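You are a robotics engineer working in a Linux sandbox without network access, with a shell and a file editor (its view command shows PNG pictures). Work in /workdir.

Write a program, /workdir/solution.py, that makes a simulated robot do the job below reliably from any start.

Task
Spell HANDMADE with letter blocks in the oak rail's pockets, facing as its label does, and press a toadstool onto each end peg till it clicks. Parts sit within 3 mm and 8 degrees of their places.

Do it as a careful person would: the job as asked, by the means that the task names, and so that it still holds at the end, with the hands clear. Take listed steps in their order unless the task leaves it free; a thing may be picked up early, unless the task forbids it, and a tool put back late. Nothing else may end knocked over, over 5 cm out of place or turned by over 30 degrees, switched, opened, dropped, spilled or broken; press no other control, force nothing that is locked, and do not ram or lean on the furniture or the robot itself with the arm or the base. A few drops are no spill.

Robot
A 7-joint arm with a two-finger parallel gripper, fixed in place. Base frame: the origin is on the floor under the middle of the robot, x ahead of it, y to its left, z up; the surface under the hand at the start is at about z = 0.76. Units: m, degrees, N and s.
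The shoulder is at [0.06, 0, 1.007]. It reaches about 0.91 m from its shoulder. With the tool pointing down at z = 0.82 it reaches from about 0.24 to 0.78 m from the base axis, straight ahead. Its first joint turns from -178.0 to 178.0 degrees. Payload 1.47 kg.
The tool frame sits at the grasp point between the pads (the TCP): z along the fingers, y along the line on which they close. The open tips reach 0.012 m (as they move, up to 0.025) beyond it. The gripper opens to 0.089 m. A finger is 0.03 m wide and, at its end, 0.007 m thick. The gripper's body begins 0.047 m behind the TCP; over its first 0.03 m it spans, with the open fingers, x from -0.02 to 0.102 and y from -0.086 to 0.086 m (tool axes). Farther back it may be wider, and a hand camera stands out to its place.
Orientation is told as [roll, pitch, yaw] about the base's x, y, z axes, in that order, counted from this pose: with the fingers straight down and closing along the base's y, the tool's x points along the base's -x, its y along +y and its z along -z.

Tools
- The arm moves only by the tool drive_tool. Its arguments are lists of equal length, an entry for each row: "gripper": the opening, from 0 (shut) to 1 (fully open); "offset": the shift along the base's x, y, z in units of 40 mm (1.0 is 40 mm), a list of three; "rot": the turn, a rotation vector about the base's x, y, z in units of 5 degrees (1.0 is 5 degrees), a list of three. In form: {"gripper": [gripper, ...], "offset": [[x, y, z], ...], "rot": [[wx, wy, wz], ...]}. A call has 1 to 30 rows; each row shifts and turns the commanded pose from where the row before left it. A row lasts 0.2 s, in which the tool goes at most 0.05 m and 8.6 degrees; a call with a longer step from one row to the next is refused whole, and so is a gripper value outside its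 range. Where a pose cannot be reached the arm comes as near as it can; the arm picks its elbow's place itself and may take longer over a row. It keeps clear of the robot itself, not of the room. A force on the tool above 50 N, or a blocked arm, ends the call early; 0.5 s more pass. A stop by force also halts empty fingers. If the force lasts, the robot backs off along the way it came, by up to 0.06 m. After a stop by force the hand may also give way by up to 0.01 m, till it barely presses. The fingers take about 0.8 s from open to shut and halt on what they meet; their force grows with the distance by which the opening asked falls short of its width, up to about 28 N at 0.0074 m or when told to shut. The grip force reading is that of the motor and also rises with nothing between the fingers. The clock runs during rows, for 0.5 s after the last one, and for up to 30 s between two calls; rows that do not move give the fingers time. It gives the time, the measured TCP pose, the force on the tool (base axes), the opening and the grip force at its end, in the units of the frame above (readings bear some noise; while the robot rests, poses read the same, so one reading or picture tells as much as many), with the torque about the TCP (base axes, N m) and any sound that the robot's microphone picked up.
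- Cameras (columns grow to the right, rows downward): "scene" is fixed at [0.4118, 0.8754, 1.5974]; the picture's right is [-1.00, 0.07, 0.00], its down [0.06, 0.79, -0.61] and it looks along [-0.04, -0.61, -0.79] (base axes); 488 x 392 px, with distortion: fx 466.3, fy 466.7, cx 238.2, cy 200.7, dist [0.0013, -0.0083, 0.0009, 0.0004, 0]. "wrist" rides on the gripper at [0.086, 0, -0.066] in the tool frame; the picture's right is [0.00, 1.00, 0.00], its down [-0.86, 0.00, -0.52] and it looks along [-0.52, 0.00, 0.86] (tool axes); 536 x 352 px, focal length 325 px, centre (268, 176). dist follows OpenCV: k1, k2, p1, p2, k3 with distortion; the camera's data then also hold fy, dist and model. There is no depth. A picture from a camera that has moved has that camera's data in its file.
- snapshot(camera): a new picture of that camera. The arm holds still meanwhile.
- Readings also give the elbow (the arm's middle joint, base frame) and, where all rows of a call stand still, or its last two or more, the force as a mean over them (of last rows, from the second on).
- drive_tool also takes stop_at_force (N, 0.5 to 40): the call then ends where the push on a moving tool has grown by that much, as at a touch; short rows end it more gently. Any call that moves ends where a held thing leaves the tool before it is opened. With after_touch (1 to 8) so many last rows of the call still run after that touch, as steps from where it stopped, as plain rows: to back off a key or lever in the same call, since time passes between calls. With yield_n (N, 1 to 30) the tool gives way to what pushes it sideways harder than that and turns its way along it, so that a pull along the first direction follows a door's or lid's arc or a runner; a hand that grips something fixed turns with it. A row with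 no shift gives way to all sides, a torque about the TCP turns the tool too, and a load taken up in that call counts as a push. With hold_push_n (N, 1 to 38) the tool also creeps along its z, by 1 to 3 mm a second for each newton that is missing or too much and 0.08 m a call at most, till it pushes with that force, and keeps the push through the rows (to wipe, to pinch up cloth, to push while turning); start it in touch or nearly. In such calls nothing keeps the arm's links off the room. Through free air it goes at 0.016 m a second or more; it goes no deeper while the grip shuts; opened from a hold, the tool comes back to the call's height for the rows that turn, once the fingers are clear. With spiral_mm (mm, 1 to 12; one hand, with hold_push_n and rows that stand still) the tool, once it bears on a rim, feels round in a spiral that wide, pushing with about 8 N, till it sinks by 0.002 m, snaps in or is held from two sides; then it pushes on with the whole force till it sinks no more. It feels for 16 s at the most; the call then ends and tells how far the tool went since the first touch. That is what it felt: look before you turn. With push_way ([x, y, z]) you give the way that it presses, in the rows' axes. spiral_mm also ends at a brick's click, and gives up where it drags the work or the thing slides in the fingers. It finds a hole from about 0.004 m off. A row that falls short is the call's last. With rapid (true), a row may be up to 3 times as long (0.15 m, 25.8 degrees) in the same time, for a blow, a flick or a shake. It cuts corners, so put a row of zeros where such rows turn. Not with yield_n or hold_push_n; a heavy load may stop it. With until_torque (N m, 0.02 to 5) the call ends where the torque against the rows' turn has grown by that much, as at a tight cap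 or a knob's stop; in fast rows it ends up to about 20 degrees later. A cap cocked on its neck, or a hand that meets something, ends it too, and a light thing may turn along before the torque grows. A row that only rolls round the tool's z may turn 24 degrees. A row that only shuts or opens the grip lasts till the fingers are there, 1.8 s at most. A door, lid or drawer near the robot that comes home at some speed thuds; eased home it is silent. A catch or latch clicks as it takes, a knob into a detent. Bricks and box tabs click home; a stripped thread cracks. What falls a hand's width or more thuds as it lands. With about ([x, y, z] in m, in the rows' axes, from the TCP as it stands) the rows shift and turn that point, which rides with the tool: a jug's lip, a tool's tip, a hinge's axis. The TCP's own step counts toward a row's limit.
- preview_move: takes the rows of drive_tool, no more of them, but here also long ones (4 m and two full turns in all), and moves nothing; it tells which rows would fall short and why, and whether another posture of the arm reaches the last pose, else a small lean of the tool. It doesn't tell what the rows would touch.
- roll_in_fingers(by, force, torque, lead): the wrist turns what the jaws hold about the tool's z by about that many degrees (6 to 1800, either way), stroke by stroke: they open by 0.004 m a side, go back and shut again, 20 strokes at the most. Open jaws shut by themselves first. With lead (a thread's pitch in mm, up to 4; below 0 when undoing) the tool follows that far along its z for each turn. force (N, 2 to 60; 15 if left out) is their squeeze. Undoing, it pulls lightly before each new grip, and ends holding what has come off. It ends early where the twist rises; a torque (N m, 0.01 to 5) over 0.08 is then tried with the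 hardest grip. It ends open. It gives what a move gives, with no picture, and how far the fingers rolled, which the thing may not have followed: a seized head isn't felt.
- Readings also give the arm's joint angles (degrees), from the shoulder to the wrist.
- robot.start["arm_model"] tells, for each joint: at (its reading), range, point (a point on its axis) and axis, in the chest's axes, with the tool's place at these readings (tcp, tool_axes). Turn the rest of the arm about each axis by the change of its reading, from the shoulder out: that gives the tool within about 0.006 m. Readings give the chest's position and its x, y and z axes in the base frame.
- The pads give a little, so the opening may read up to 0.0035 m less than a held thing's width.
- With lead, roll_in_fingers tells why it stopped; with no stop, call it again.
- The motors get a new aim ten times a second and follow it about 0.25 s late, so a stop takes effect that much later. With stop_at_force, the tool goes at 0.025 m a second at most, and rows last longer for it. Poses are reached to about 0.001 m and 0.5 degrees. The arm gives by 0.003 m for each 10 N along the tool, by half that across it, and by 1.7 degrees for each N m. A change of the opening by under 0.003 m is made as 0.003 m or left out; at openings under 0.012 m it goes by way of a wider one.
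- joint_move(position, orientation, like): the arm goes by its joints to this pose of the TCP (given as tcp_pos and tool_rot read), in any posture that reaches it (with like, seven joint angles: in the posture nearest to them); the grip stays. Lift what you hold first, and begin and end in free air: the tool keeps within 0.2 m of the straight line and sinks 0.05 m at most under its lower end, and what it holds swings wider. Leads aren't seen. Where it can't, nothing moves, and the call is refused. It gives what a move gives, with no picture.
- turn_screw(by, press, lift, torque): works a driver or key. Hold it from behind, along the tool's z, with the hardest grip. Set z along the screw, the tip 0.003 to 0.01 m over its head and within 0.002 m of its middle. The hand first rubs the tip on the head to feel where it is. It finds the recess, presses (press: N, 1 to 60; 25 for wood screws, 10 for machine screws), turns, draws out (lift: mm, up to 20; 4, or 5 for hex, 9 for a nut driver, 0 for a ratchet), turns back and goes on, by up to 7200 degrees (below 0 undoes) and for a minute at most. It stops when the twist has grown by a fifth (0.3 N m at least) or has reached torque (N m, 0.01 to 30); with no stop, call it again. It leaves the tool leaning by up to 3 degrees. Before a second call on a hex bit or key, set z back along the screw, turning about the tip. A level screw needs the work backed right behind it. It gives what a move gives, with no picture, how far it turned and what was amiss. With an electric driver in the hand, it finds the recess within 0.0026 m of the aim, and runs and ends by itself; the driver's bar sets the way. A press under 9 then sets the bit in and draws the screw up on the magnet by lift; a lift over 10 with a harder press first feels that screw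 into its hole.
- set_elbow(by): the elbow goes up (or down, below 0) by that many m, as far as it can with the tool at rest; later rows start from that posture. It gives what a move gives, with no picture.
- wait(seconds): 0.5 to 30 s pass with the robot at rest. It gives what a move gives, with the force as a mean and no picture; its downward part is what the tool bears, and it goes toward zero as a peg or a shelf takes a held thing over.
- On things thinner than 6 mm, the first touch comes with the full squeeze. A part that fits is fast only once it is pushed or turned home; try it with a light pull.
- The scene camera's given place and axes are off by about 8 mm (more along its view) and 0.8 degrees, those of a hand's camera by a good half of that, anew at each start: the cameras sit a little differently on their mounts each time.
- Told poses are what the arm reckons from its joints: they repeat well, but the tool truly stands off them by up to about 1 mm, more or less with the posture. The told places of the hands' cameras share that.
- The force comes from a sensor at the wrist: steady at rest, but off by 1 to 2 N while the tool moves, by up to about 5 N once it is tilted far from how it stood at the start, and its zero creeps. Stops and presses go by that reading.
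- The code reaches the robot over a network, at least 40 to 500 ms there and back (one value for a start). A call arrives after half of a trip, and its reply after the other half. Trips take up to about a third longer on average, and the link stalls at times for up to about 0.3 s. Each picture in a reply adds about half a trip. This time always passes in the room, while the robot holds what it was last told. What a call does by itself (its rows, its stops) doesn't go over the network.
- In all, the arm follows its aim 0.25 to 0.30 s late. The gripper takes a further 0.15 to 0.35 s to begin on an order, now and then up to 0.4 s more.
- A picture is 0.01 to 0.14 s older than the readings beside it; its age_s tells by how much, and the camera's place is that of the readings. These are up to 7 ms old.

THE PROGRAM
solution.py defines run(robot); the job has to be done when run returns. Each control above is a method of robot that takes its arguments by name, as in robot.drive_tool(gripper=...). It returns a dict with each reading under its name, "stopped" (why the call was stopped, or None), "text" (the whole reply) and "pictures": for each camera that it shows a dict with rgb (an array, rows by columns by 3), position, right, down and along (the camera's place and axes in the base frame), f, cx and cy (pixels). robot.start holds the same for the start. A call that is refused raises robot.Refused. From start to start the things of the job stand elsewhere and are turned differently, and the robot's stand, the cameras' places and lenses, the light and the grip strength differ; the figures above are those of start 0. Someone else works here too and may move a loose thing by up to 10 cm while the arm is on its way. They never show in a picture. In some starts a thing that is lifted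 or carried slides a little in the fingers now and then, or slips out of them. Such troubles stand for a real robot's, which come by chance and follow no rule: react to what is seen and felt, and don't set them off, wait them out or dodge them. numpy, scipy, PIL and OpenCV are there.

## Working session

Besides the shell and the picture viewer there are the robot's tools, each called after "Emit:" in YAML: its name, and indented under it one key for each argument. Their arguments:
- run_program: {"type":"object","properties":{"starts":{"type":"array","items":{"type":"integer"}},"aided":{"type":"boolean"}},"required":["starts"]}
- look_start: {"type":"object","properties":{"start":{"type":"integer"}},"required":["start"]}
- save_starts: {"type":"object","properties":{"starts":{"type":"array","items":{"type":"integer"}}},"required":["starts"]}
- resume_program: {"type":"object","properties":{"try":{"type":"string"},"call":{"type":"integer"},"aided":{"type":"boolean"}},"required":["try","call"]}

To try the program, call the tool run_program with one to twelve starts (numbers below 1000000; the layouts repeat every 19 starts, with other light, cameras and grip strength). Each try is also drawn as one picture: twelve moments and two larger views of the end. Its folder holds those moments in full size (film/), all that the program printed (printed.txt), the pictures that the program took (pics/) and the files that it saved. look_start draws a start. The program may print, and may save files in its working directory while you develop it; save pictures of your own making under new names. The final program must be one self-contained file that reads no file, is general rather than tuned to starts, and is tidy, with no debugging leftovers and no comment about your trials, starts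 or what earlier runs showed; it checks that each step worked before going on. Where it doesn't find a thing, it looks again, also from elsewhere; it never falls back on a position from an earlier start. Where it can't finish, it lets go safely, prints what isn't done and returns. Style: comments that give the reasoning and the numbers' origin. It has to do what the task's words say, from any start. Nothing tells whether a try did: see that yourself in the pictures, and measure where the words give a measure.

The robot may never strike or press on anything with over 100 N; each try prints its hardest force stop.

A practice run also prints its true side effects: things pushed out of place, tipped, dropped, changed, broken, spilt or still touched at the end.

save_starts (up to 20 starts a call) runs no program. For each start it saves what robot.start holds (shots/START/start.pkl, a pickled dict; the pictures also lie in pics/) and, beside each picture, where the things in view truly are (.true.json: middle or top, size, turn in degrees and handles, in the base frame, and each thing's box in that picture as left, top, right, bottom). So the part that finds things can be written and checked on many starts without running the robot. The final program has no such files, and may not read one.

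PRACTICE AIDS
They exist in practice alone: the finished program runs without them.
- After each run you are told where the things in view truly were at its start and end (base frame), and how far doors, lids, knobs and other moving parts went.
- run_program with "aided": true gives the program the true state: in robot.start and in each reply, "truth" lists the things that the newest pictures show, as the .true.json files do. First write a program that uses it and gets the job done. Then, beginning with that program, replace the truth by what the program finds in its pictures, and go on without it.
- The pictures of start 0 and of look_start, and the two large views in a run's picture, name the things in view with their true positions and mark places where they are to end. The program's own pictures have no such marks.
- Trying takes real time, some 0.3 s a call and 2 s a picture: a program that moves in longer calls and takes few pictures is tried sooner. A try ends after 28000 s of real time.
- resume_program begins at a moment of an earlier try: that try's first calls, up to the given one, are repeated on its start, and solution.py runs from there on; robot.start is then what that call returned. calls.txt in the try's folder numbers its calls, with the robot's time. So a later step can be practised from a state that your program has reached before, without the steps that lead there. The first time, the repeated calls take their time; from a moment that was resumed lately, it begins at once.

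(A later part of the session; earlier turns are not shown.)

```bash
cd /workdir && cat src/a_head.py src/a2_models.py src/a3_paints.py src/b_arm.py
```

```text
import collections
import contextlib
import functools
import itertools

import cv2
import numpy as np
from scipy.spatial.transform import Rotation

# ---------------------------------------------------------------- geometry helpers

UP = np.array([0.0, 0.0, 1.0])
DOWN = np.diag([-1.0, 1.0, -1.0])   # tool axes at roll = pitch = yaw = 0


def turn(vector):
    """Rotation matrix of a rotation vector given in degrees."""
    return cv2.Rodrigues(np.radians(np.asarray(vector, float)))[0]


def turn_of(matrix):
    return Rotation.from_matrix(matrix).as_rotvec(degrees=True)


def rot_x(angle):
    return turn([angle, 0, 0])


def rot_y(angle):
    return turn([0, angle, 0])


def rot_z(angle):
    return turn([0, 0, angle])


def pose(axes=np.eye(3), place=(0, 0, 0)):
    matrix = np.eye(4)
    matrix[:3, :3], matrix[:3, 3] = axes, place
    return matrix


def inverse(frame):
    return pose(frame[:3, :3].T, -frame[:3, :3].T @ frame[:3, 3])


def apply(frame, points):
    return np.asarray(points, float) @ frame[:3, :3].T + frame[:3, 3]


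def shifted(frame, by):
    return pose(frame[:3, :3], frame[:3, 3] + by)


def norm(vector):
    return float(np.linalg.norm(vector))


def unit(vectors):
    return vectors / np.maximum(np.linalg.norm(vectors, axis=-1, keepdims=True), 1e-12)


def heading(vector):
    return float(np.degrees(np.arctan2(vector[1], vector[0])))


def angle_between(a, b):
    return float(np.degrees(np.arccos(np.clip(unit(a) @ unit(b), -1, 1))))


def turn_between(a, b):
    """Degrees by which one frame is turned against another."""
    return norm(turn_of(a[:3, :3].T @ b[:3, :3]))


def levelling(axis, goal):
    """The shortest turn that takes one direction into another."""
    return turn(unit(np.cross(axis, goal)) * angle_between(axis, goal))


# ---------------------------------------------------------------- the things of the job
# Sizes are in metres and are the parts' own, measured from close-up pictures.

WORD = "HANDMADE"
TOADSTOOL = "toadstool"
TABLE_Z = 0.76                               # from the task; the survey refines it

# Rail frame: middle of its top face, x in reading direction, the label on the -y side.
RAIL = np.array([0.46, 0.07, 0.04])
POCKET = np.array([0.0356, 0.0236, 0.012])
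POCKET_X = (np.arange(8) - 3.5) * 0.044
PEG_X, PEG_HEIGHT = (-0.203, 0.203), 0.011

# Block frame: its middle, z up, the front letter on the -y face. Edges are eased by about 1 mm.
BLOCK = np.array([0.034, 0.022, 0.05])
CORNERS = np.array(list(itertools.product((-1, 1), repeat=3)))
BLOCK_HULL = np.concatenate([CORNERS * (BLOCK / 2 - 0.0009 * (1 - axis)) for axis in np.eye(3)])

# Toadstool frame: half way up its axis. The cap is a short drum, from its rim up to its dome.
CAP_RADIUS, FOOT_RADIUS, NECK_RADIUS, TOADSTOOL_HEIGHT = 0.019, 0.0113, 0.0096, 0.047
RIM_Z, DOME_Z, TOP_Z = 0.001, 0.0062, 0.0232

# The ten places as (kind, pose in the rail's frame), in the order of the task.
SLOTS = [(letter, pose(place=[x, 0, BLOCK[2] / 2 - POCKET[2]])) for letter, x in zip(WORD, POCKET_X)]
SLOTS += [(TOADSTOOL, pose(place=[x, 0, TOADSTOOL_HEIGHT / 2])) for x in PEG_X]


def lathe(profile, count=32):
    angles = np.linspace(0, 2 * np.pi, count, endpoint=False)
    return np.array([[r * np.cos(a), r * np.sin(a), z] for r, z in profile for a in angles])


CAP_PROFILE = [(CAP_RADIUS, RIM_Z)] + [(CAP_RADIUS * np.cos(a), DOME_Z + (TOP_Z - DOME_Z) * np.sin(a))
                                       for a in np.radians([0, 12, 24, 36, 48, 60, 72, 86])]
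CAP_HULL = lathe(CAP_PROFILE)
STEM_HULL = lathe([(FOOT_RADIUS - 0.0008, -TOADSTOOL_HEIGHT / 2), (FOOT_RADIUS, 0.0008 - TOADSTOOL_HEIGHT / 2),
                   (NECK_RADIUS, RIM_Z)])


def block_skin():
    """Points spread over the painted surface, and for each its outward normal times its area."""
    cells = (np.arange(6) + 0.5) / 6 - 0.5
    spots = list(itertools.product(range(3), (-1, 1), cells, cells))
    return (np.array([np.roll([side / 2, u, v], axis) * BLOCK for axis, side, u, v in spots]),
            np.array([np.roll([side, 0, 0], axis) * BLOCK.prod() / BLOCK[axis] / 36 for axis, side, _, _ in spots]))


def lathe_skin(profile):
    rings = lathe(profile, 20).reshape(-1, 20, 3)
    a, b = rings[:-1], rings[1:]
    c, d = np.roll(a, -1, axis=1), np.roll(b, -1, axis=1)
    return ((a + b + c + d) / 4).reshape(-1, 3), (np.cross(d - a, b - c) / 2).reshape(-1, 3)


SKINS = collections.defaultdict(block_skin, {
    TOADSTOOL: lathe_skin([(NECK_RADIUS, RIM_Z)] + CAP_PROFILE),
    "stem": lathe_skin([(0, -TOADSTOOL_HEIGHT / 2), *zip(np.linspace(FOOT_RADIUS, NECK_RADIUS, 5),
                                                         np.linspace(-TOADSTOOL_HEIGHT / 2, RIM_Z, 5))])})


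def box(low, high, frame=np.eye(4)):
    """A solid as (frame at its middle, half sizes)."""
    low, high = np.minimum(low, high), np.maximum(low, high)
    return frame @ pose(place=(low + high) / 2), (high - low) / 2


def rail_box(rail):
    return box([-RAIL[0] / 2, -RAIL[1] / 2, -RAIL[2]], [RAIL[0] / 2, RAIL[1] / 2, 0], rail)


def solids(kind, frame):
    if kind != TOADSTOOL:
        return [(frame, BLOCK / 2)]
    # Three turned boxes come near enough to the round cap.
    side, top = 0.8 * CAP_RADIUS, TOADSTOOL_HEIGHT / 2
    cap = [box([-side, -side, RIM_Z], [side, side, top - 0.003], frame @ pose(rot_z(a))) for a in (0, 30, 60)]
    return cap + [box([-0.009, -0.009, -top], [0.009, 0.009, top], frame)]


def hull_points(kind):
    """The points that a part can rest on. On its head, a toadstool rests 4 mm short of its dome's top."""
    if kind != TOADSTOOL:
        return BLOCK_HULL
    return np.minimum(np.concatenate([CAP_HULL, STEM_HULL]), [1, 1, TOP_Z - 0.004])


def fingertip(opening):
    """How far the tips stand beyond the TCP: they swing on 55 mm links (25 mm shut, 12 mm open)."""
    return 0.0255 - 0.055 + np.sqrt(0.055 ** 2 - (opening / 2 - 0.009) ** 2)


# Tip, shank, knuckle and link of a finger as (thickness, from, to behind the tip).
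FINGER = ((0.007, 0, 0.018), (0.0125, 0.018, 0.040), (0.021, 0.040, 0.055), (0.04, 0.055, 0.09))
# The same with its steps filled in, since an edge that passes close by would catch on them.
PADDED_FINGER = ((0.008, 0, 0.007), (0.0125, 0.007, 0.022), (0.017, 0.022, 0.036), (0.021, 0.036, 0.055),
                 (0.04, 0.055, 0.09))


def finger_boxes(opening, tool=np.eye(4), shape=FINGER):
    tip = fingertip(opening)
    return [box([-0.015, side * opening / 2, tip - far], [0.015, side * (opening / 2 + thick), tip - near], tool)
            for side in (-1, 1) for thick, near, far in shape]


# Paints as (hue from, to, softness), (saturation for 0, for 1), (value for 0, for 1). The spans reach
# from the lit top faces to the side faces, which the cloth tints yellow. Paint only proposes a block:
# its letter has to be read too. F and W aren't in the word, but they stand in the hand's way.
PAINTS = {
    "H": ((-2, 17, 6), (0.45, 0.58), (0.06, 0.12)),
    "A": ((195, 230, 15), (0.15, 0.28), (0.05, 0.10)),
    "N": ((72, 130, 12), (0.2, 0.3), (0.05, 0.10)),
    "D": ((21, 28, 3), (0.56, 0.66), (0.10, 0.18)),
    "M": ((262, 325, 20), (0.18, 0.28), (0.05, 0.10)),
    "E": ((-35, 7, 8), (0.10, 0.2), (0.15, 0.25)),
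    "F": ((150, 186, 10), (0.2, 0.32), (0.05, 0.10)),
    "W": ((0, 360, 1), (0.8, 0.7), (0.36, 0.26)),
    TOADSTOOL: ((-4, 14, 6), (0.35, 0.48), (0.08, 0.15)),
    "stem": ((20, 60, 15), (0.56, 0.46), (0.15, 0.25)),
    "wood": ((20, 36, 5), (0.12, 0.25), (0.05, 0.12)),
    "cloth": ((42, 62, 3), (0.40, 0.50), (0.1, 0.2)),
}

# Middle lines of the letters' strokes in mm, as printed 15 mm tall on a block's top.
STROKES = {
    "H": [[(-4.7, -8), (-4.7, 8)], [(4.7, -8), (4.7, 8)], [(-4.7, 0.3), (4.7, 0.3)]],
    "A": [[(-5.9, -8), (-0.3, 7.5), (0.3, 7.5), (5.9, -8)], [(-3.5, -2.7), (3.5, -2.7)]],
    "N": [[(-4.8, -8), (-4.8, 7.5), (-4.2, 7.5), (4.2, -7.5), (4.8, -7.5), (4.8, 8)]],
    "D": [[(-4.6, -6.3), (-4.6, 6.3), (0.5, 6.3), (3.8, 4.8), (5.4, 1.5), (5.4, -1.5), (3.8, -4.8), (0.5, -6.3),
           (-4.6, -6.3)]],
    "M": [[(-6.2, -8), (-6.2, 7.5), (-4.8, 7.5), (0, -7), (4.8, 7.5), (6.2, 7.5), (6.2, -8)]],
    "E": [[(4.6, 6.3), (-4.2, 6.3), (-4.2, -6.3), (4.8, -6.3)], [(-4.2, 0.2), (4.0, 0.2)]],
    "F": [[(4.2, 6.3), (-3.9, 6.3), (-3.9, -8)], [(-3.9, -0.3), (3.8, -0.3)]],
    "W": [[(-8.6, 8), (-4.4, -7.5), (0, 7.2), (4.4, -7.5), (8.6, 8)]],
}
GLYPH_CELL, GLYPH_HALF = 0.00075, 12      # a letter's drawing has 25 x 25 cells


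def draw_glyph(strokes):
    fine = 8 * 0.001 / GLYPH_CELL          # pixels per mm: drawn eight times finer, then shrunk
    side = (2 * GLYPH_HALF + 1) * 8
    canvas = np.zeros((side, side), np.uint8)
    lines = [np.round(np.array(line) * fine + side / 2).astype(np.int32) for line in strokes]
    cv2.polylines(canvas, lines, False, 255, int(2.8 * fine))
    canvas[abs(np.arange(side) - side / 2) > 7.5 * fine] = 0
    small = cv2.resize(canvas.astype(np.float32) / 255, None, fx=1 / 8, fy=1 / 8, interpolation=cv2.INTER_AREA)
    return cv2.GaussianBlur(small, (0, 0), 1.0)


GLYPHS = {letter: draw_glyph(strokes) for letter, strokes in STROKES.items()}
# The lettered faces as (plane, size of the letter against the one on top).
FACES = ((pose(place=[0, 0, BLOCK[2] / 2]), 1.0), (pose(rot_x(90), [0, -BLOCK[1] / 2, 0.0045]), 1.57))
# A block's outline is the same after each of these turns; only its letters tell them apart.
FLIPS = [pose(axes) for axes in (np.eye(3), rot_z(180), rot_x(180), rot_y(180))]


# ---------------------------------------------------------------- the arm

FULL_OPENING = 0.089
CAMERA = np.array([0.086, 0, -0.066])   # its place on the tool; it looks 31.2 degrees off the fingers
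ROW_SHIFT, ROW_TURN = 0.045, 8.0   # a little under the limits of a row (0.05 m, 8.6 degrees)


class Trouble(Exception):
    """A step didn't work out; the part is looked for and tried again."""


class Stuck(Trouble):
    """Trying again at once wouldn't help; it may once other parts are out of the way."""


class FellShort(Trouble):
    """The arm couldn't follow its rows."""


class Arm:
    """Moves the tool, and knows where it can go."""

    def __init__(self, robot):
        self.robot = robot
        self.reply = robot.start
        self.opening = FULL_OPENING
        self.clicks = 0
        # Link lengths from the arm's own model: points 1, 3, 5 are shoulder, elbow and wrist.
        model = robot.start["arm_model"]
        points, last_axis = np.array(model["point"]), np.array(model["axis"][6])
        self.shoulder = points[1] + robot.start["chest position"]
        self.stretch = norm(points[3] - points[1]) + norm(points[5] - points[3])
        hand = np.array(model["tcp"]) - points[5]
        self.hand_length = abs(hand @ last_axis)
        self.hand_offset = norm(np.cross(hand, last_axis))

    @property
    def tool(self):
        axes = Rotation.from_euler("xyz", self.reply["tool_rot"], degrees=True).as_matrix()
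        return pose(axes @ DOWN, self.reply["tcp_pos"])

    @property
    def width(self):
        return self.reply["gripper_width"]

    @property
    def push(self):
        return norm(self.reply["wrist_force"])

    def polar(self, frame):
        """A pose as radius, bearing, height, lean (2) and twist about the shoulder's axis.

        The last joint has its stops where the twist is 0 or -360, so paths that are
        straight in these numbers neither cross the stops nor cut in toward the base."""
        offset = frame[:3, 3] - self.shoulder
        bearing = heading(offset)
        axes = rot_z(-bearing) @ frame[:3, :3]
        lean = levelling(-UP, axes[:, 2])
        twist = heading((lean.T @ axes @ DOWN)[:, 0]) % 360 - 360
        return np.array([norm(offset[:2]), bearing, frame[2, 3], *turn_of(lean)[:2], twist])

    def from_polar(self, numbers):
        radius, bearing, height, lean_x, lean_y, twist = numbers
        place = self.shoulder * [1, 1, 0] + rot_z(bearing) @ [radius, 0, height]
        return pose(rot_z(bearing) @ turn([lean_x, lean_y, 0]) @ rot_z(twist) @ DOWN, place)

    def slack(self, frame):
        """Distance from the shoulder to the wrist, and how much of the stretch that leaves."""
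        along = frame[:3, 2]
        flange = frame[:3, 3] - self.hand_length * along - self.shoulder
        axial = flange @ along
        span = np.hypot(axial, norm(flange - axial * along) - self.hand_offset)
        return span, self.stretch - span

    def reaches(self, frame, spare=0.008):
        span, left = self.slack(frame)
        radius, _, _, _, _, twist = self.polar(frame)
        return left > spare and span > 0.19 and radius > 0.2 and -338 < twist < -22

    def rows(self, here, frames, step, spin_step=ROW_TURN):
        """Rows that lead from one pose through the others."""
        offsets, turns = [], []
        for goal in frames:
            a, b = self.polar(here), self.polar(goal)
            count = max(1, int(norm(goal[:3, 3] - here[:3, 3]) / step))
            while True:
                way = [here] + [self.from_polar(a + (b - a) * k / count) for k in range(1, count)] + [goal]
                shifts = [q[:3, 3] - p[:3, 3] for p, q in zip(way, way[1:])]
                spins = [turn_of(q[:3, :3] @ p[:3, :3].T) for p, q in zip(way, way[1:])]
                if max(map(norm, shifts)) <= step and max(map(norm, spins)) <= spin_step:
                    break
                count += 1
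            offsets += [(shift / 0.04).tolist() for shift in shifts]
            turns += [(spin / 5).tolist() for spin in spins]
            here = goal
        return offsets, turns

    def drive(self, offsets, turns, **options):
        grip = [float(np.clip(self.opening / FULL_OPENING, 0, 1))] * len(offsets)
        self.reply = self.robot.drive_tool(gripper=grip, offset=offsets, rot=turns, **options)
        self.clicks += "snap" in self.reply["text"] or "click" in self.reply["text"]
        if "out of reach" in self.reply["text"] or "robot's body" in str(self.reply["stopped"]):
            raise FellShort("the arm couldn't go all the way")
        return self.reply["stopped"]

    def go(self, *frames, opening=None, step=ROW_SHIFT, **options):
        """Move through the poses and come to rest; returns None, or why the move ended early.

        Rows count from the pose that was read, so a move also makes up for the last one's error."""
        if opening is not None:
            self.opening = opening
        offsets, turns = (rows + [[0, 0, 0]] for rows in self.rows(self.tool, frames, step))
        for first in range(0, len(offsets), 30):
            stopped = self.drive(offsets[first:first + 30], turns[first:first + 30], **options)
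            if stopped:
                return stopped
        return None

    def nudge(self, by):
        """Shift the commanded pose; against something firm, that changes the push instead of the place."""
        self.drive([(by / 4 / 0.04).tolist()] * 4, [[0, 0, 0]] * 4)

    def grip(self, opening):
        self.opening = opening
        self.drive([[0, 0, 0]], [[0, 0, 0]])

    def straighten(self):
        """Take the posture that `polar` and `slack` reckon with: elbow up, last joint half way between its stops."""
        bearing = self.polar(self.tool)[1]
        goal = self.from_polar([0.42, bearing, TABLE_Z + 0.32, 0, 0, -180])
        angles = Rotation.from_matrix(goal[:3, :3] @ DOWN).as_euler("xyz", degrees=True)
        self.reply = self.robot.joint_move(position=goal[:3, 3].tolist(), orientation=angles.tolist(),
                                           like=[float(bearing), -11, 0, 110, 0, 81, 0])

    def could_go(self, *frames):
        """Asks the robot, which also knows its joints' stops and its own body."""
        offsets, turns = self.rows(self.tool, frames, 0.15, 25.0)
        if len(offsets) > 30:
            return False
        try:
            reply = self.robot.preview_move(gripper=[1.0] * len(offsets), offset=offsets, rot=turns)
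        except self.robot.Refused:
            return False
        return "row" not in str(reply.get("would fall short"))


def camera_aim(target, bearing, pitch, distance):
    """Tool pose that puts the target in the middle of the wrist picture.

    The camera looks toward `bearing`, `pitch` degrees off straight down."""
    axes = rot_z(bearing) @ DOWN @ rot_y(31.2 - pitch)
    sight = axes @ [-0.518, 0, 0.855]
    return pose(axes, np.asarray(target) - distance * sight - axes @ CAMERA)
```

```bash
cd /workdir && cat src/c_view.py src/d_rail.py
```

```text
# ---------------------------------------------------------------- pictures

CLOTH = np.array([1.165, 1.0, 0.47])   # the cloth's colour over its green; serves as white balance


def ramp(values, zero, one):
    return np.clip((values - zero) / (one - zero), 0, 1)


def box_distance(points, solid):
    """Signed distance of points from a box, negative inside."""
    frame, half = solid
    gap = np.abs((points - frame[:3, 3]) @ frame[:3, :3]) - half
    return np.linalg.norm(np.maximum(gap, 0), axis=-1) + np.minimum(gap.max(axis=-1), 0)


class View:
    """One picture with its camera's pose, and the fingers that stand in it."""

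    def __init__(self, picture, mount=np.eye(4), fingers=()):
        u, _, vt = np.linalg.svd(np.array([picture[key] for key in ("right", "down", "along")]).T)
        self.told = pose(u @ vt, picture["position"])
        self.frame = self.told @ mount
        self.fingers = list(fingers)
        self.focal = picture["f"]
        self.matrix = np.array([[self.focal, 0, picture["cx"]],
                                [0, picture.get("fy", self.focal), picture["cy"]], [0, 0, 1]])
        rgb = np.asarray(picture["rgb"], np.float32) / 255
        if picture.get("dist") is not None:
            rgb = cv2.undistort(rgb, self.matrix, np.asarray(picture["dist"], float))
        self.size = np.array(rgb.shape[1::-1])
        # The lens blurs in linear light, so only there does an edge's steepest point stay put.
        self.light = cv2.GaussianBlur(rgb ** 2.2, (0, 0), 0.7)
        self.rgb = cv2.GaussianBlur(rgb, (0, 0), 0.6)
        hue, saturation, value = cv2.split(cv2.cvtColor(self.rgb, cv2.COLOR_RGB2HSV))
        cloth = (abs(hue - 50) < 14) & (saturation > 0.4) & (value > 0.25) & (value < 0.97)
        if cloth.sum() > 2000:
            seen = np.median(self.rgb[cloth], axis=0)
            self.rgb *= np.clip(CLOTH * seen[1] / seen, 0.85, 1.15).astype(np.float32)
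        self.hsv = cv2.cvtColor(self.rgb, cv2.COLOR_RGB2HSV)
        # White ink on any of the paints stands out in the weakest colour channel.
        self.ink = np.log(self.rgb.min(axis=2) + 0.06)
        self.masks = {}

    @property
    def place(self):
        return self.frame[:3, 3]

    def project(self, points):
        rays = ((points - self.place) @ self.frame[:3, :3]) @ self.matrix.T
        return rays[..., :2] / np.maximum(rays[..., 2:], 1e-3)

    def rays(self, pixels):
        pixels = np.asarray(pixels, float)
        flat = np.concatenate([pixels, np.ones_like(pixels[..., :1])], axis=-1)
        return unit(flat @ np.linalg.inv(self.matrix).T @ self.frame[:3, :3].T)

    def on_level(self, pixels, height):
        rays = self.rays(pixels)
        return self.place + rays * (height - self.place[2]) / np.minimum(rays[..., 2:], -0.05)

    @staticmethod
    def sample(image, pixels):
        flat = np.clip(pixels, -10, 2000).astype(np.float32).reshape(-1, pixels.shape[-2], 2)
        values = cv2.remap(image, flat, None, cv2.INTER_LINEAR, borderMode=cv2.BORDER_REPLICATE)
        return values.reshape(pixels.shape[:-1] + image.shape[2:])

    def shows(self, points, others=(), border=3.0, margin=0.0012):
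        """Which points lie in the picture and are not hidden by a finger or one of the other boxes."""
        pixels = self.project(points)
        shown = ((pixels > border) & (pixels < self.size - 1 - border)).all(axis=-1)
        shown &= (points - self.place) @ self.frame[:3, 2] > 0.03
        for frame, half in self.fingers + list(others):
            start = (self.place - frame[:3, 3]) @ frame[:3, :3]
            way = (points - self.place) @ frame[:3, :3] + 1e-12
            low, high = (-half - margin - start) / way, (half + margin - start) / way
            enter, leave = np.minimum(low, high).max(axis=-1), np.maximum(low, high).min(axis=-1)
            shown &= ~((enter < leave) & (enter < 1) & (leave > 0))
        return shown

    def uncovered(self, others=(), margin=0.002):
        """The pixels that neither a finger nor one of the other boxes takes up."""
        mask = np.ones(self.size[::-1], np.float32)
        for frame, half in self.fingers + list(others):
            corners = apply(frame, CORNERS * (half + margin))
            if ((corners - self.place) @ self.frame[:3, 2]).min() > 0.005:
                cv2.fillConvexPoly(mask, cv2.convexHull(self.project(corners).astype(np.int32)), 0)
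        return mask

    def flatten(self, image, plane, span, cell):
        """The image laid onto the xy plane of a frame, over +-span; columns run along x, rows along y."""
        count = np.round(np.asarray(span) / cell).astype(int)
        local = inverse(self.frame) @ plane @ pose(place=[*(-count * cell), 0])
        warp = self.matrix @ np.column_stack([local[:3, 0] * cell, local[:3, 1] * cell, local[:3, 3]])
        return cv2.warpPerspective(image, warp, tuple(2 * count + 1), flags=cv2.INTER_LINEAR | cv2.WARP_INVERSE_MAP)

    def paint(self, name):
        """How much each pixel looks like one of the PAINTS, from 0 to 1."""
        if name not in self.masks:
            (hue_from, hue_to, soft), (pale, full), (dark, bright) = PAINTS[name]
            hue, saturation, value = cv2.split(self.hsv)
            off = abs((hue - (hue_from + hue_to) / 2 + 180) % 360 - 180) - (hue_to - hue_from) / 2
            self.masks[name] = (ramp(off, soft, 0) * ramp(saturation, pale, full)
                                * ramp(value, dark, bright)).astype(np.float32)
        return self.masks[name]


class Edges:
    """Where a picture shows the edges of a model.

    Each model point comes with the outward normal of the plane through its edge and the
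    camera. `offsets` is how many pixels further out the edge was seen, and `gradients` how
    many pixels the point goes outward per metre that it moves."""

    def __init__(self, view, points, normals, reach, inside=None, darker=None):
        self.points = points
        self.painted = inside is not None
        across = (normals @ view.frame[:3, :3])[:, :2]
        depth = (points - view.place) @ view.frame[:3, 2]
        self.gradients = normals * (view.focal / depth / np.linalg.norm(across, axis=1))[:, None]
        self.offsets, self.found = np.zeros(len(points)), np.zeros(len(points), bool)
        if not len(points):
            return
        steps = np.arange(-reach - 2, reach + 2.01, 0.5)
        pixels = view.project(points)[:, None] + steps[:, None] * unit(across)[:, None]
        colours = view.sample(view.rgb, pixels)
        change = colours[:, 5:-3] - colours[:, 3:-5]
        strength = np.linalg.norm(change, axis=2)
        if darker is not None:
            strength[darker] *= change[darker].sum(axis=2) > 0
        appeal = np.sqrt(strength) * np.exp(-0.3 * (steps[4:-4] / reach) ** 2)
        if inside is not None:
            paint = view.sample(inside, pixels)
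            appeal *= (0.2 + paint[:, :-8]) * (1.3 - paint[:, 8:])
        rows, best = np.arange(len(points)), appeal.argmax(axis=1)
        # Within a pixel of that choice, the steepest point in linear light is the edge.
        light = view.sample(view.light, pixels)
        level = np.sqrt(light[rows, best + 2] + light[rows, best + 6] + 0.01)
        slope = np.linalg.norm((light[:, 2:] - light[:, :-2]) / level[:, None], axis=2)
        near = best[:, None] + np.arange(1, 6)
        peak = near[rows, slope[rows[:, None], near].argmax(axis=1)]
        before, at, after = (slope[rows, peak + k] for k in (-1, 0, 1))
        bend = np.minimum(before - 2 * at + after, -1e-9)
        self.offsets = steps[peak + 1] + 0.5 * np.clip(0.5 * (before - after) / bend, -1, 1)
        self.found = (strength[rows, best] > 0.018) & (at >= before) & (at >= after)

    def by_motion(self, centre, axes):
        """Pixels per shift (m) and turn (radians) of the model about a centre, in the given axes."""
        return np.hstack([self.gradients @ axes, np.cross(self.points - centre, self.gradients) @ axes])

    def agreeing(self, within=1.0):
        return self.found & (abs(self.offsets) < within)


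def solve(rows, offsets, state, sigma, tolerance):
    """The step that best explains the offsets, with outliers weighed down and a prior on state + step.

    An edge point counts as good to 0.5 px: neighbours share their errors."""
    step = np.zeros(len(state))
    for scale in (3, 2, 1, 1):
        weights = 4 / (1 + ((offsets - rows @ step) / (scale * tolerance)) ** 2)
        scaled = rows * sigma
        normal = scaled.T @ (scaled * weights[:, None]) + np.eye(len(state))
        step = sigma * np.linalg.solve(normal, scaled.T @ (weights * offsets) - state / sigma)
    return step


def moved(frame, step, axes):
    return pose(turn(np.degrees(axes @ step[3:])) @ frame[:3, :3], frame[:3, 3] + axes @ step[:3])


def freedom(shifts, turns):
    """How far a fit may go from its first guess: millimetres and degrees."""
    return np.r_[np.array(shifts) / 1000, np.radians(turns)]


def fit(frame, measure, sigma, reaches, axes=np.eye(3)):
    """Move a frame until its model's edges lie on those seen; also gives the edges of the result.

    Shade on eased edges makes a painted outline look up to a pixel too narrow or too wide all
    round. That is solved for as a seventh unknown, lest it be taken for a change of distance."""
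    state = np.zeros(7)
    for reach in reaches:
        edges = measure(frame, reach)
        rows = np.concatenate([np.c_[e.by_motion(frame[:3, 3], axes), np.full(len(e.points), e.painted)][e.found]
                               for e in edges])
        offsets = np.concatenate([e.offsets[e.found] for e in edges]) - rows[:, 6] * state[6]
        step = solve(rows, offsets, state, np.r_[sigma, 0.3], max(0.4, reach / 5))
        frame, state = moved(frame, step[:6], axes), state + step
    edges = measure(frame, 2)
    for e in edges:
        e.offsets -= e.painted * np.clip(state[6], -0.6, 0.6)
    return frame, edges


def support(edges):
    """Share and number of the model's visible edge points that the pictures bear out."""
    agree = np.concatenate([e.agreeing() for e in edges])
    return agree.sum() / max(len(agree), 1), int(agree.sum())


# ---------------------------------------------------------------- seeing the rail

def rectangle(middle_x, size, spacing):
    """Points along a rectangle's sides with their outward normals."""
    rows = []
    for axis, side in itertools.product((0, 1), (-1, 1)):
        length = size[1 - axis] - 0.005
        for along in np.linspace(-length / 2, length / 2, max(3, int(length / spacing))):
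            point, normal = np.array([middle_x, 0.0, 0.0]), np.zeros(3)
            point[axis] += side * size[axis] / 2
            point[1 - axis] += along
            normal[axis] = side
            rows.append(np.r_[point, normal])
    return np.array(rows)


POCKET_RIMS = np.concatenate([rectangle(x, POCKET, 0.004) for x in POCKET_X])
RAIL_RIMS = np.concatenate([POCKET_RIMS, rectangle(0, RAIL, 0.004)])


def rail_edges(view, rail, reach, others=()):
    points, outward = apply(rail, RAIL_RIMS[:, :3]), RAIL_RIMS[:, 3:] @ rail[:3, :3].T
    normals = unit(np.cross(np.cross(UP, outward), points - view.place))
    normals *= np.sign((normals * outward).sum(axis=1))[:, None]
    shown = view.shows(points, others, border=reach + 2, margin=0.002)
    in_pocket = np.arange(len(points)) < len(POCKET_RIMS)
    return Edges(view, points[shown], normals[shown], reach, darker=in_pocket[shown])


def match_rail(view, guess, span, yaws, cell, others=(), margin=0.002):
    """Slide a drawing of the rail over the picture laid flat at the rail's height.

    Pockets count by their dark insides, the outline by any change of colour, the top by
    being wooden. Returns (score, frame); a whole rail in plain view scores about 1.2."""
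    half = np.round((RAIL[:2] / 2 + 0.008) / cell).astype(int)
    x, y = np.meshgrid(*(np.arange(-n, n + 1) * cell for n in half))
    pocket_x = abs(x[..., None] - POCKET_X).min(axis=2)
    pockets = ramp(pocket_x - POCKET[0] / 2, cell, -cell) * ramp(abs(y) - POCKET[1] / 2, cell, -cell)
    top = ramp(abs(x) - RAIL[0] / 2, cell, -cell) * ramp(abs(y) - RAIL[1] / 2, cell, -cell)
    drawings = [-np.gradient(pockets, axis=1), -np.gradient(pockets, axis=0),
                abs(np.gradient(top, axis=1)), abs(np.gradient(top, axis=0)), top - pockets]
    drawings = [(weight * d / abs(d).sum()).astype(np.float32)
                for weight, d in zip((0.5, 0.4, 0.25, 0.4, 0.6), drawings)]
    # Where the picture could show a part of the drawing and doesn't, that counts against the place.
    drawings.append(-0.3 * sum(abs(d) for d in drawings))
    layers = np.dstack([np.log(view.rgb + 0.05), view.paint("wood")])
    valid = view.uncovered(others, margin)
    best = (-np.inf, guess)
    for yaw in yaws:
        plane, extent = guess @ pose(rot_z(yaw)), half * cell + span
        flat = view.flatten(layers, plane, extent, cell)
        seen = cv2.erode(view.flatten(valid, plane, extent, cell), np.ones((5, 5))) > 0.99
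        slopes = [cv2.Sobel(flat[..., :3], -1, *order) / 8 for order in ((1, 0), (0, 1))]
        features = [np.clip(s.mean(axis=2) / 0.1, -1, 1) for s in slopes]
        features += [np.clip(np.linalg.norm(s, axis=2) / 0.15, 0, 1) for s in slopes]
        features += [flat[..., 3], np.float32(1)]
        score = sum(cv2.matchTemplate(f * seen, d, cv2.TM_CCORR) for f, d in zip(features, drawings))
        _, peak, _, at = cv2.minMaxLoc(score)
        if peak > best[0]:
            shift = (np.array(at) - (np.array(score.shape[::-1]) - 1) / 2) * cell
            best = (peak, plane @ pose(place=[*shift, 0]))
    return best


def search_rail(view, level):
    """The best place for the rail anywhere in a picture."""
    middle = view.on_level(view.size / 2, level)
    _, rail = match_rail(view, pose(place=middle), 0.5, np.arange(-90, 90, 3.0), 0.004)
    return match_rail(view, rail, 0.05, np.arange(-3, 3.1, 0.75), 0.002)


def count_pockets(views, rail):
    """One view of a part of the rail can be off by whole pockets; all views together settle it."""
    places = [rail @ pose(place=[k * (POCKET_X[1] - POCKET_X[0]), 0, 0]) for k in range(-3, 4)]
    return max(places, key=lambda p: sum(match_rail(v, p, 0.018, [0], 0.003, margin=0.007)[0] for v in views))


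def calibrate(views, rail):
    """Find the rail's pose and the wrist camera's true mount together, from views on all sides.

    The mount's priors are the task's (5 mm, more along its view, and 0.6 degrees). Each view also gets a small error
    of its own, since the arm stands up to 1 mm off the pose that it tells."""
    used, sightings = [], []
    for view in views:
        _, seen = match_rail(view, rail, 0.02, (-1.5, 0, 1.5), 0.0015, margin=0.007)
        seen, edges = fit(seen, lambda frame, reach, v=view: [rail_edges(v, frame, reach)],
                          freedom((8, 8, 8), (0.7, 0.7, 1.5)), (8, 6, 4, 3, 2))
        share, count = support(edges)
        if share > 0.6 and count > 70:
            used.append(view)
            sightings.append((edges[0], seen))
    mount, slips = np.eye(4), [np.eye(4) for _ in used]
    sigma = np.r_[freedom((50, 50, 1.0), (0.1, 0.1, 5)), freedom((5, 5, 9), (0.6, 0.6, 0.6)),
                  np.tile(freedom((0.4, 0.4, 0.4), (0.05, 0.05, 0.05)), len(used))]
    state = np.zeros(len(sigma))
    for reach in (None, None, 3, 2, 2) if used else ():
        rows, offsets = [], []
        for k, view in enumerate(used):
            camera = view.told @ mount @ slips[k]
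            if reach:
                view.frame = camera
                edges = rail_edges(view, rail, reach)
                seen, gap = rail, 0.0
            else:
                # At first the edges are those of the view's own fit, which may lie many pixels off.
                edges, seen = sightings[k]
                expected = apply(view.frame @ inverse(camera) @ rail @ inverse(seen), edges.points)
                gap = (edges.gradients * (edges.points - expected)).sum(axis=1)
            block = np.zeros((len(edges.points), len(sigma)))
            block[:, :6] = edges.by_motion(seen[:3, 3], np.eye(3))
            block[:, 6:12] = block[:, 12 + 6 * k:18 + 6 * k] = -edges.by_motion(view.place, view.frame[:3, :3])
            good = edges.found if reach else edges.agreeing()
            rows.append(block[good])
            offsets.append((edges.offsets + gap)[good])
        step = solve(np.concatenate(rows), np.concatenate(offsets), state, sigma, 0.4 if reach else 3.0)
        state += step
        rail = moved(rail, step[:6], np.eye(3))
        mount, *slips = [f @ moved(np.eye(4), s, np.eye(3)) for f, s in zip([mount] + slips, step[6:].reshape(-1, 6))]
    for view in views:
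        view.frame = view.told @ mount
    return pose(rot_z(heading(rail[:3, 0])), rail[:3, 3]), mount, len(used)


def label_contrast(views, rail, side):
    """How much paler than the bare wood beside it the middle of a long side looks, or None if unseen.

    The label covers +-0.1 m along the rail, from 9 to 33 mm under the top."""
    x, z = np.meshgrid(np.arange(-0.2, 0.2, 0.004), (-0.016, -0.021, -0.026))
    points = apply(rail, np.stack([x, np.full_like(x, side * RAIL[1] / 2), z], axis=-1))
    middle, beside = [], []
    for view in views:
        facing = unit(view.place - points) @ rail[:3, 1] * side > 0.2
        shown = view.shows(points) & facing
        saturation = view.sample(view.hsv, view.project(points))[..., 1]
        middle += list(saturation[shown & (abs(x) < 0.09)])
        beside += list(saturation[shown & (abs(x) > 0.11)])
    return np.median(beside) - np.median(middle) if min(len(middle), len(beside)) > 40 else None
```

```bash
cd /workdir && cat src/e_parts.py
```

```text
# ---------------------------------------------------------------- seeing blocks and toadstools

ON_TABLE = freedom((6, 6, 0.3), (0.05, 0.05, 10))
TUMBLED = freedom((4, 4, 4), (8, 8, 8))
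STEPS = np.array(list(itertools.product((0, -1, 1), repeat=3)))
GOOD_FIT = 0.6      # share of the edge points: a part bears out about 0.9, clutter of its colour under 0.55


def outline(view, hull):
    """Points 2.5 px apart along the silhouette of a convex body, with their outward normals."""
    pixels = view.project(hull)
    order = cv2.convexHull(pixels.astype(np.float32), returnPoints=False).ravel()
    order = np.r_[order, order[0]]
    along = np.r_[0, np.cumsum(np.linalg.norm(np.diff(pixels[order], axis=0), axis=1))]
    at = np.arange(0.01, along[-1], max(2.5, along[-1] / 150))
    piece = np.searchsorted(along, at) - 1
    sides = np.diff(hull[order], axis=0)[piece]
    points = hull[order[piece]] + sides * ((at - along[piece]) / np.diff(along)[piece])[:, None]
    normals = unit(np.cross(sides, points - view.place))
    return points, normals * np.sign(((points - hull.mean(axis=0)) * normals).sum(axis=1))[:, None]


def creases(view, frame):
    """Points along those edges of a block where two faces meet that both look at the camera."""
    eye = apply(inverse(frame), view.place)
    facing = abs(eye) - BLOCK / 2 > 0.2 * norm(eye)
    points, normals = [np.zeros((0, 3))], [np.zeros((0, 3))]
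    for axis in range(3):
        if facing[axis - 1] and facing[axis - 2]:
            line = np.tile(np.sign(eye) * (BLOCK / 2 - 0.00045), (8, 1))
            line[:, axis] = np.linspace(-0.35, 0.35, 8) * BLOCK[axis]
            points.append(apply(frame, line))
            normals.append(unit(np.cross(frame[:3, axis], points[-1] - view.place)))
    return np.concatenate(points), np.concatenate(normals)


def silhouette(view, hull):
    return cv2.convexHull(np.clip(view.project(hull), -2000, 2000).astype(np.float32))


def beside(view, hull, points, gap):
    """Which points are seen at least so many pixels outside a body's silhouette."""
    shape = silhouette(view, hull)
    return np.array([cv2.pointPolygonTest(shape, tuple(map(float, p)), True) < -gap for p in view.project(points)])


def from_below(view, toadstool):
    return apply(inverse(toadstool), view.place)[2] < RIM_Z


def part_edges(view, kind, frame, reach, others=()):
    def seen(points, normals, paint):
        shown = view.shows(points, others, border=reach + 1)
        return Edges(view, points[shown], normals[shown], reach, inside=paint and view.paint(paint))

    if kind != TOADSTOOL:
        edges = [seen(*outline(view, apply(frame, BLOCK_HULL)), kind)]
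        return edges + [seen(*creases(view, frame), None)] * (reach <= 4)
    # Seen from above its rim the cap hides some of the stem; from below it is the other way round.
    bodies = [(apply(frame, CAP_HULL), kind), (apply(frame, STEM_HULL), "stem")]
    (near, near_paint), (far, far_paint) = bodies[::-1] if from_below(view, frame) else bodies
    points, normals = outline(view, far)
    clear = beside(view, near, points, 3)
    return [seen(*outline(view, near), near_paint), seen(points[clear], normals[clear], far_paint)]


def fit_part(views, kind, frame, sigma, reaches=(4, 3, 2), others=(), axes=np.eye(3)):
    """The part's pose by its edges, and the share and number of edge points that agree."""
    def measure(guess, reach):
        return [e for view in views for e in part_edges(view, kind, guess, reach, others)]

    frame, edges = fit(frame, measure, sigma, reaches, axes)
    return (frame, *support(edges))


def glyph_match(view, kind, plane, scale, slack):
    """How well the letter is found on a plane within some cells of its middle, and where."""
    cell = GLYPH_CELL * scale
    patch = view.flatten(view.ink, plane, [(GLYPH_HALF + slack) * cell] * 2, cell)
    glyph = GLYPHS[kind]
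    _, match, _, at = cv2.minMaxLoc(cv2.matchTemplate(patch, glyph, cv2.TM_CCOEFF_NORMED))
    # Grain on a blank face may look like anything, but it is faint: ink is at least 0.12 lighter.
    contrast = match * patch[at[1]:at[1] + len(glyph), at[0]:at[0] + len(glyph)].std() / glyph.std()
    return match * ramp(contrast, 0.03, 0.12), (np.array(at) - slack) * cell


def read_letters(view, kind, frame, others=()):
    """For each flip and lettered face: the weighted match of the letter there, and the weight."""
    readings = np.zeros((len(FLIPS), len(FACES), 2))
    for (i, flip), (j, (face, scale)) in itertools.product(enumerate(FLIPS), enumerate(FACES)):
        plane = frame @ flip @ face
        sight = view.place - plane[:3, 3]
        # A letter that is squeezed to under 6 px can't be read; from 12 px on it is plain.
        weight = ramp(0.015 * scale * view.focal * (sight @ plane[:3, 2]) / (sight @ sight), 6, 12)
        spots = np.array(list(itertools.product((-1, 0, 1), (-1, 0, 1), (0,)))) * 0.008 * scale
        if weight > 0 and view.shows(apply(plane, spots), others).all():
            readings[i, j] = weight * glyph_match(view, kind, plane, scale, 2)[0], weight
    return readings


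def letter_evidence(readings):
    """For each flip: above 0 where letters are seen as they should be, below 0 where a face is blank."""
    match, weight = readings[..., 0], readings[..., 1]
    return ((match - 0.45 * weight) / np.maximum(weight, 1)).sum(axis=1)


def skin_in_view(view, kind, frames):
    """For one pose or many: the points of the painted surface, and how many pixels each takes up."""
    points, normals = SKINS[kind]
    axes = np.swapaxes(frames[..., :3, :3], -1, -2)
    points = points @ axes + frames[..., None, :3, 3]
    sight = view.place - points
    depth = np.maximum(-sight @ view.frame[:3, 2], 0.03)
    return points, np.maximum((normals @ axes * sight).sum(axis=-1), 0) * view.focal ** 2 / depth ** 3


def cover(view, kind, frame, others=(), paint=None):
    """The share of a part that is in open view, and the share of that which shows its paint, or another."""
    points, areas = skin_in_view(view, kind, frame)
    if kind == TOADSTOOL and from_below(view, frame):
        areas = areas * beside(view, apply(frame, STEM_HULL), points, 0)
    shown = areas * view.shows(points, others)
    painted = shown * view.sample(view.paint(paint or kind), view.project(points))
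    return shown.sum() / max(areas.sum(), 1e-9), painted.sum() / max(shown.sum(), 1e-9)


class Covering:
    """Scores many poses at once by how much paint, and how little else, their silhouettes take in."""

    def __init__(self, views, kind, others=()):
        self.layers = []
        for view in views:
            # Closing the mask makes letters and dots a part of the painted body.
            paint = cv2.morphologyEx(view.paint(kind), cv2.MORPH_CLOSE, np.ones((9, 9)))
            free = view.uncovered(others, margin=0)
            free[[0, -1]] = free[:, [0, -1]] = 0
            self.layers.append((view, kind, (2 * paint - 1) * free))
            if kind == TOADSTOOL:
                self.layers.append((view, "stem", (2 * view.paint("stem") - 1) * free * (1 - paint)))

    def best(self, frames, count):
        frames, score = np.array(frames), 0
        for view, body, gain in self.layers:
            points, areas = skin_in_view(view, body, frames)
            score = score + (areas * view.sample(gain, view.project(points))).sum(axis=1)
        return frames[np.argsort(-score)[:count]]

    def climb(self, frame):
        """The best pose near by, found in ever smaller steps."""
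        for size in (1, 1, 1, 0.5, 0.5, 0.5, 0.25, 0.25):
            for scale in (freedom((4, 4, 4), (0, 0, 0)), freedom((0, 0, 0), (10, 10, 10))):
                frame = self.best([moved(frame, size * scale * np.tile(step, 2), np.eye(3)) for step in STEPS], 1)[0]
        return frame


def dotted(view, frame):
    """Whether a red cap bears white dots, which tells it from spools, pens and the red block."""
    shape = silhouette(view, apply(frame, CAP_HULL * 0.92))
    inside = np.zeros(view.size[::-1], np.uint8)
    cv2.fillConvexPoly(inside, np.round(shape).astype(np.int32), 1)
    if not inside.any():
        return False
    white = (view.ink > np.median(view.ink[inside > 0]) + 0.3) & (inside > 0)
    sizes = cv2.connectedComponentsWithStats(white.astype(np.uint8))[2][1:, cv2.CC_STAT_AREA] / inside.sum()
    return ((sizes > 0.003) & (sizes < 0.08)).sum() >= 2 and white.sum() < 0.3 * inside.sum()


def peaks(image, least, spacing):
    tops = (image == cv2.dilate(image, np.ones((spacing, spacing)))) & (image > least)
    rows, columns = np.nonzero(tops)
    return np.column_stack([columns, rows])[np.argsort(-image[rows, columns])]


def standing_guesses(view, kind, table, others):
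    """Places where a part of this kind may stand upright on the table."""
    height = TOADSTOOL_HEIGHT if kind == TOADSTOOL else BLOCK[2]
    level = table + (0.7 * height if kind == TOADSTOOL else height)
    plane, span, cell = pose(place=view.on_level(view.size / 2, level)), np.array([0.4, 0.4]), 0.002
    free = view.uncovered(others)
    paint = view.flatten(view.paint(kind) * free, plane, span, cell)
    if kind == TOADSTOOL:
        score = cv2.GaussianBlur(paint, (0, 0), 5) - 0.6 * cv2.GaussianBlur(paint, (0, 0), 12)
        spots = peaks(score, 0.25, 9)
    else:
        ink = view.flatten(view.ink, plane, span, cell)
        blot = cv2.GaussianBlur(ink, (0, 0), 2.2) - cv2.GaussianBlur(ink, (0, 0), 4.5)
        unexplained = view.flatten(free, plane, span, cell) > 0.5
        spots = peaks(blot * (cv2.GaussianBlur(paint, (0, 0), 7) > 0.15) * unexplained, 0.015, 7)
    for spot in spots[:12]:
        place = apply(plane, [*(spot * cell - span), 0])
        if kind == TOADSTOOL:
            yield pose(place=[*place[:2], table + height / 2])
            continue
        tries = [(*glyph_match(view, kind, pose(rot_z(yaw), place), 1.0, 7), yaw) for yaw in range(0, 360, 10)]
        match, shift, yaw = max(tries, key=lambda t: t[0])
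        if match > 0.62:
            yield pose(rot_z(yaw), place) @ pose(place=[*shift, -height / 2])


def standing_parts(view, table, others):
    """The upright parts in a picture, other than those in the given boxes, as (kind, frame)."""
    found = []
    for kind in [*STROKES, TOADSTOOL]:
        plain = 0.57 if kind == TOADSTOOL else 0.42      # letters take up more of the paint than dots do
        for guess in standing_guesses(view, kind, table, others):
            frame, share, count = fit_part([view], kind, guess, ON_TABLE, (5, 4, 3, 2), others)
            _, painted = cover(view, kind, frame, others)
            if kind == TOADSTOOL:
                marked = 0.4 if dotted(view, frame) else -1
            else:
                marked = letter_evidence(read_letters(view, kind, frame, others))[:2].max()
            # A letter that is too small to read has to be made up for by a very true outline.
            if marked >= 0 and share > (GOOD_FIT if marked > 0.2 else 0.82) and count > 25 and painted > plain:
                found.append((marked + share + painted, kind, frame))
    kept = []
    for _, kind, frame in sorted(found, key=lambda f: -f[0]):
        if all(norm((frame - other)[:2, 3]) > 0.02 for _, other in kept):
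            kept.append((kind, frame))
    return kept


def paint_patches(view, kind, table, others):
    """Middles of the patches of a paint that are about as large as a part and that no known part explains."""
    paint = cv2.morphologyEx(view.paint(kind), cv2.MORPH_CLOSE, np.ones((5, 5))) * view.uncovered(others)
    mask = cv2.morphologyEx((paint > 0.6).astype(np.uint8), cv2.MORPH_OPEN, np.ones((5, 5)))
    _, _, stats, middles = cv2.connectedComponentsWithStats(mask)
    for pixels, middle in zip(stats[1:, cv2.CC_STAT_AREA], middles[1:]):
        place = view.on_level(middle, table + 0.02)
        depth = (place - view.place) @ view.frame[:3, 2]
        # A block shows 750 to 2200 square mm; less if it is partly hidden, more if it lies on the rail.
        if 0.0003 < pixels * (depth / view.focal) ** 2 < 0.004 and depth < 0.5:
            yield place


def crossing(views, places):
    """The point nearest to the lines from each camera through its place."""
    across = [np.eye(3) - np.outer(*[unit(place - view.place)] * 2) for view, place in zip(views, places)]
    pull = 0.02 * np.eye(3)      # keeps the answer near the places where the lines are all but parallel
    return np.linalg.solve(sum(across) + pull, sum(a @ p for a, p in zip(across, places)) + pull @ places[0])


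def any_pose(views, kind, middle, others, rail):
    """The pose of a part that may lie or lean in any way, with the share of its edges that agree."""
    if kind == TOADSTOOL:
        turns = [rot_z(a) @ rot_x(b) for b in range(0, 181, 18) for a in range(0, 360, 15)]
        starts = [pose(axes, middle - axes[:, 2] * DOME_Z) for axes in turns]
    else:
        turns = itertools.product(range(0, 360, 15), range(0, 91, 15), range(0, 180, 15))
        starts = [pose(rot_z(a) @ rot_x(b) @ rot_z(c), middle) for a, b, c in turns if b or not c]
    covering, tried = Covering(views, kind, others), []
    for start in covering.best(starts, 150):
        if len(tried) < 8 and all(abs(np.diag(start[:3, :3].T @ other[:3, :3])).min() < 0.9 for other in tried):
            tried.append(start)
    # It may also have come down in a pocket or on a peg, where the rail hides some of it.
    seats = [rail @ seat for _, seat in SLOTS if norm((rail @ seat)[:3, 3] - middle) < 0.045]
    fits = [fit_part(views, kind, guess, TUMBLED, (7, 5, 4, 3, 2), others + [rail_box(rail)])
            for guess in [*map(covering.climb, tried), *seats]]
    return max(fits, key=lambda f: f[1] * f[2])[:2]


def levelled(axes):
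    """The axes turned so that the one nearest to the vertical is vertical."""
    k = abs(axes[2]).argmax()
    return levelling(axes[:, k] * np.sign(axes[2, k]), UP) @ axes


def resting(kind, axes, spot, table):
    """The pose of a part that is turned like this and rests on the table."""
    return pose(axes, [*spot[:2], table - (hull_points(kind) @ axes[2]).min()])
```

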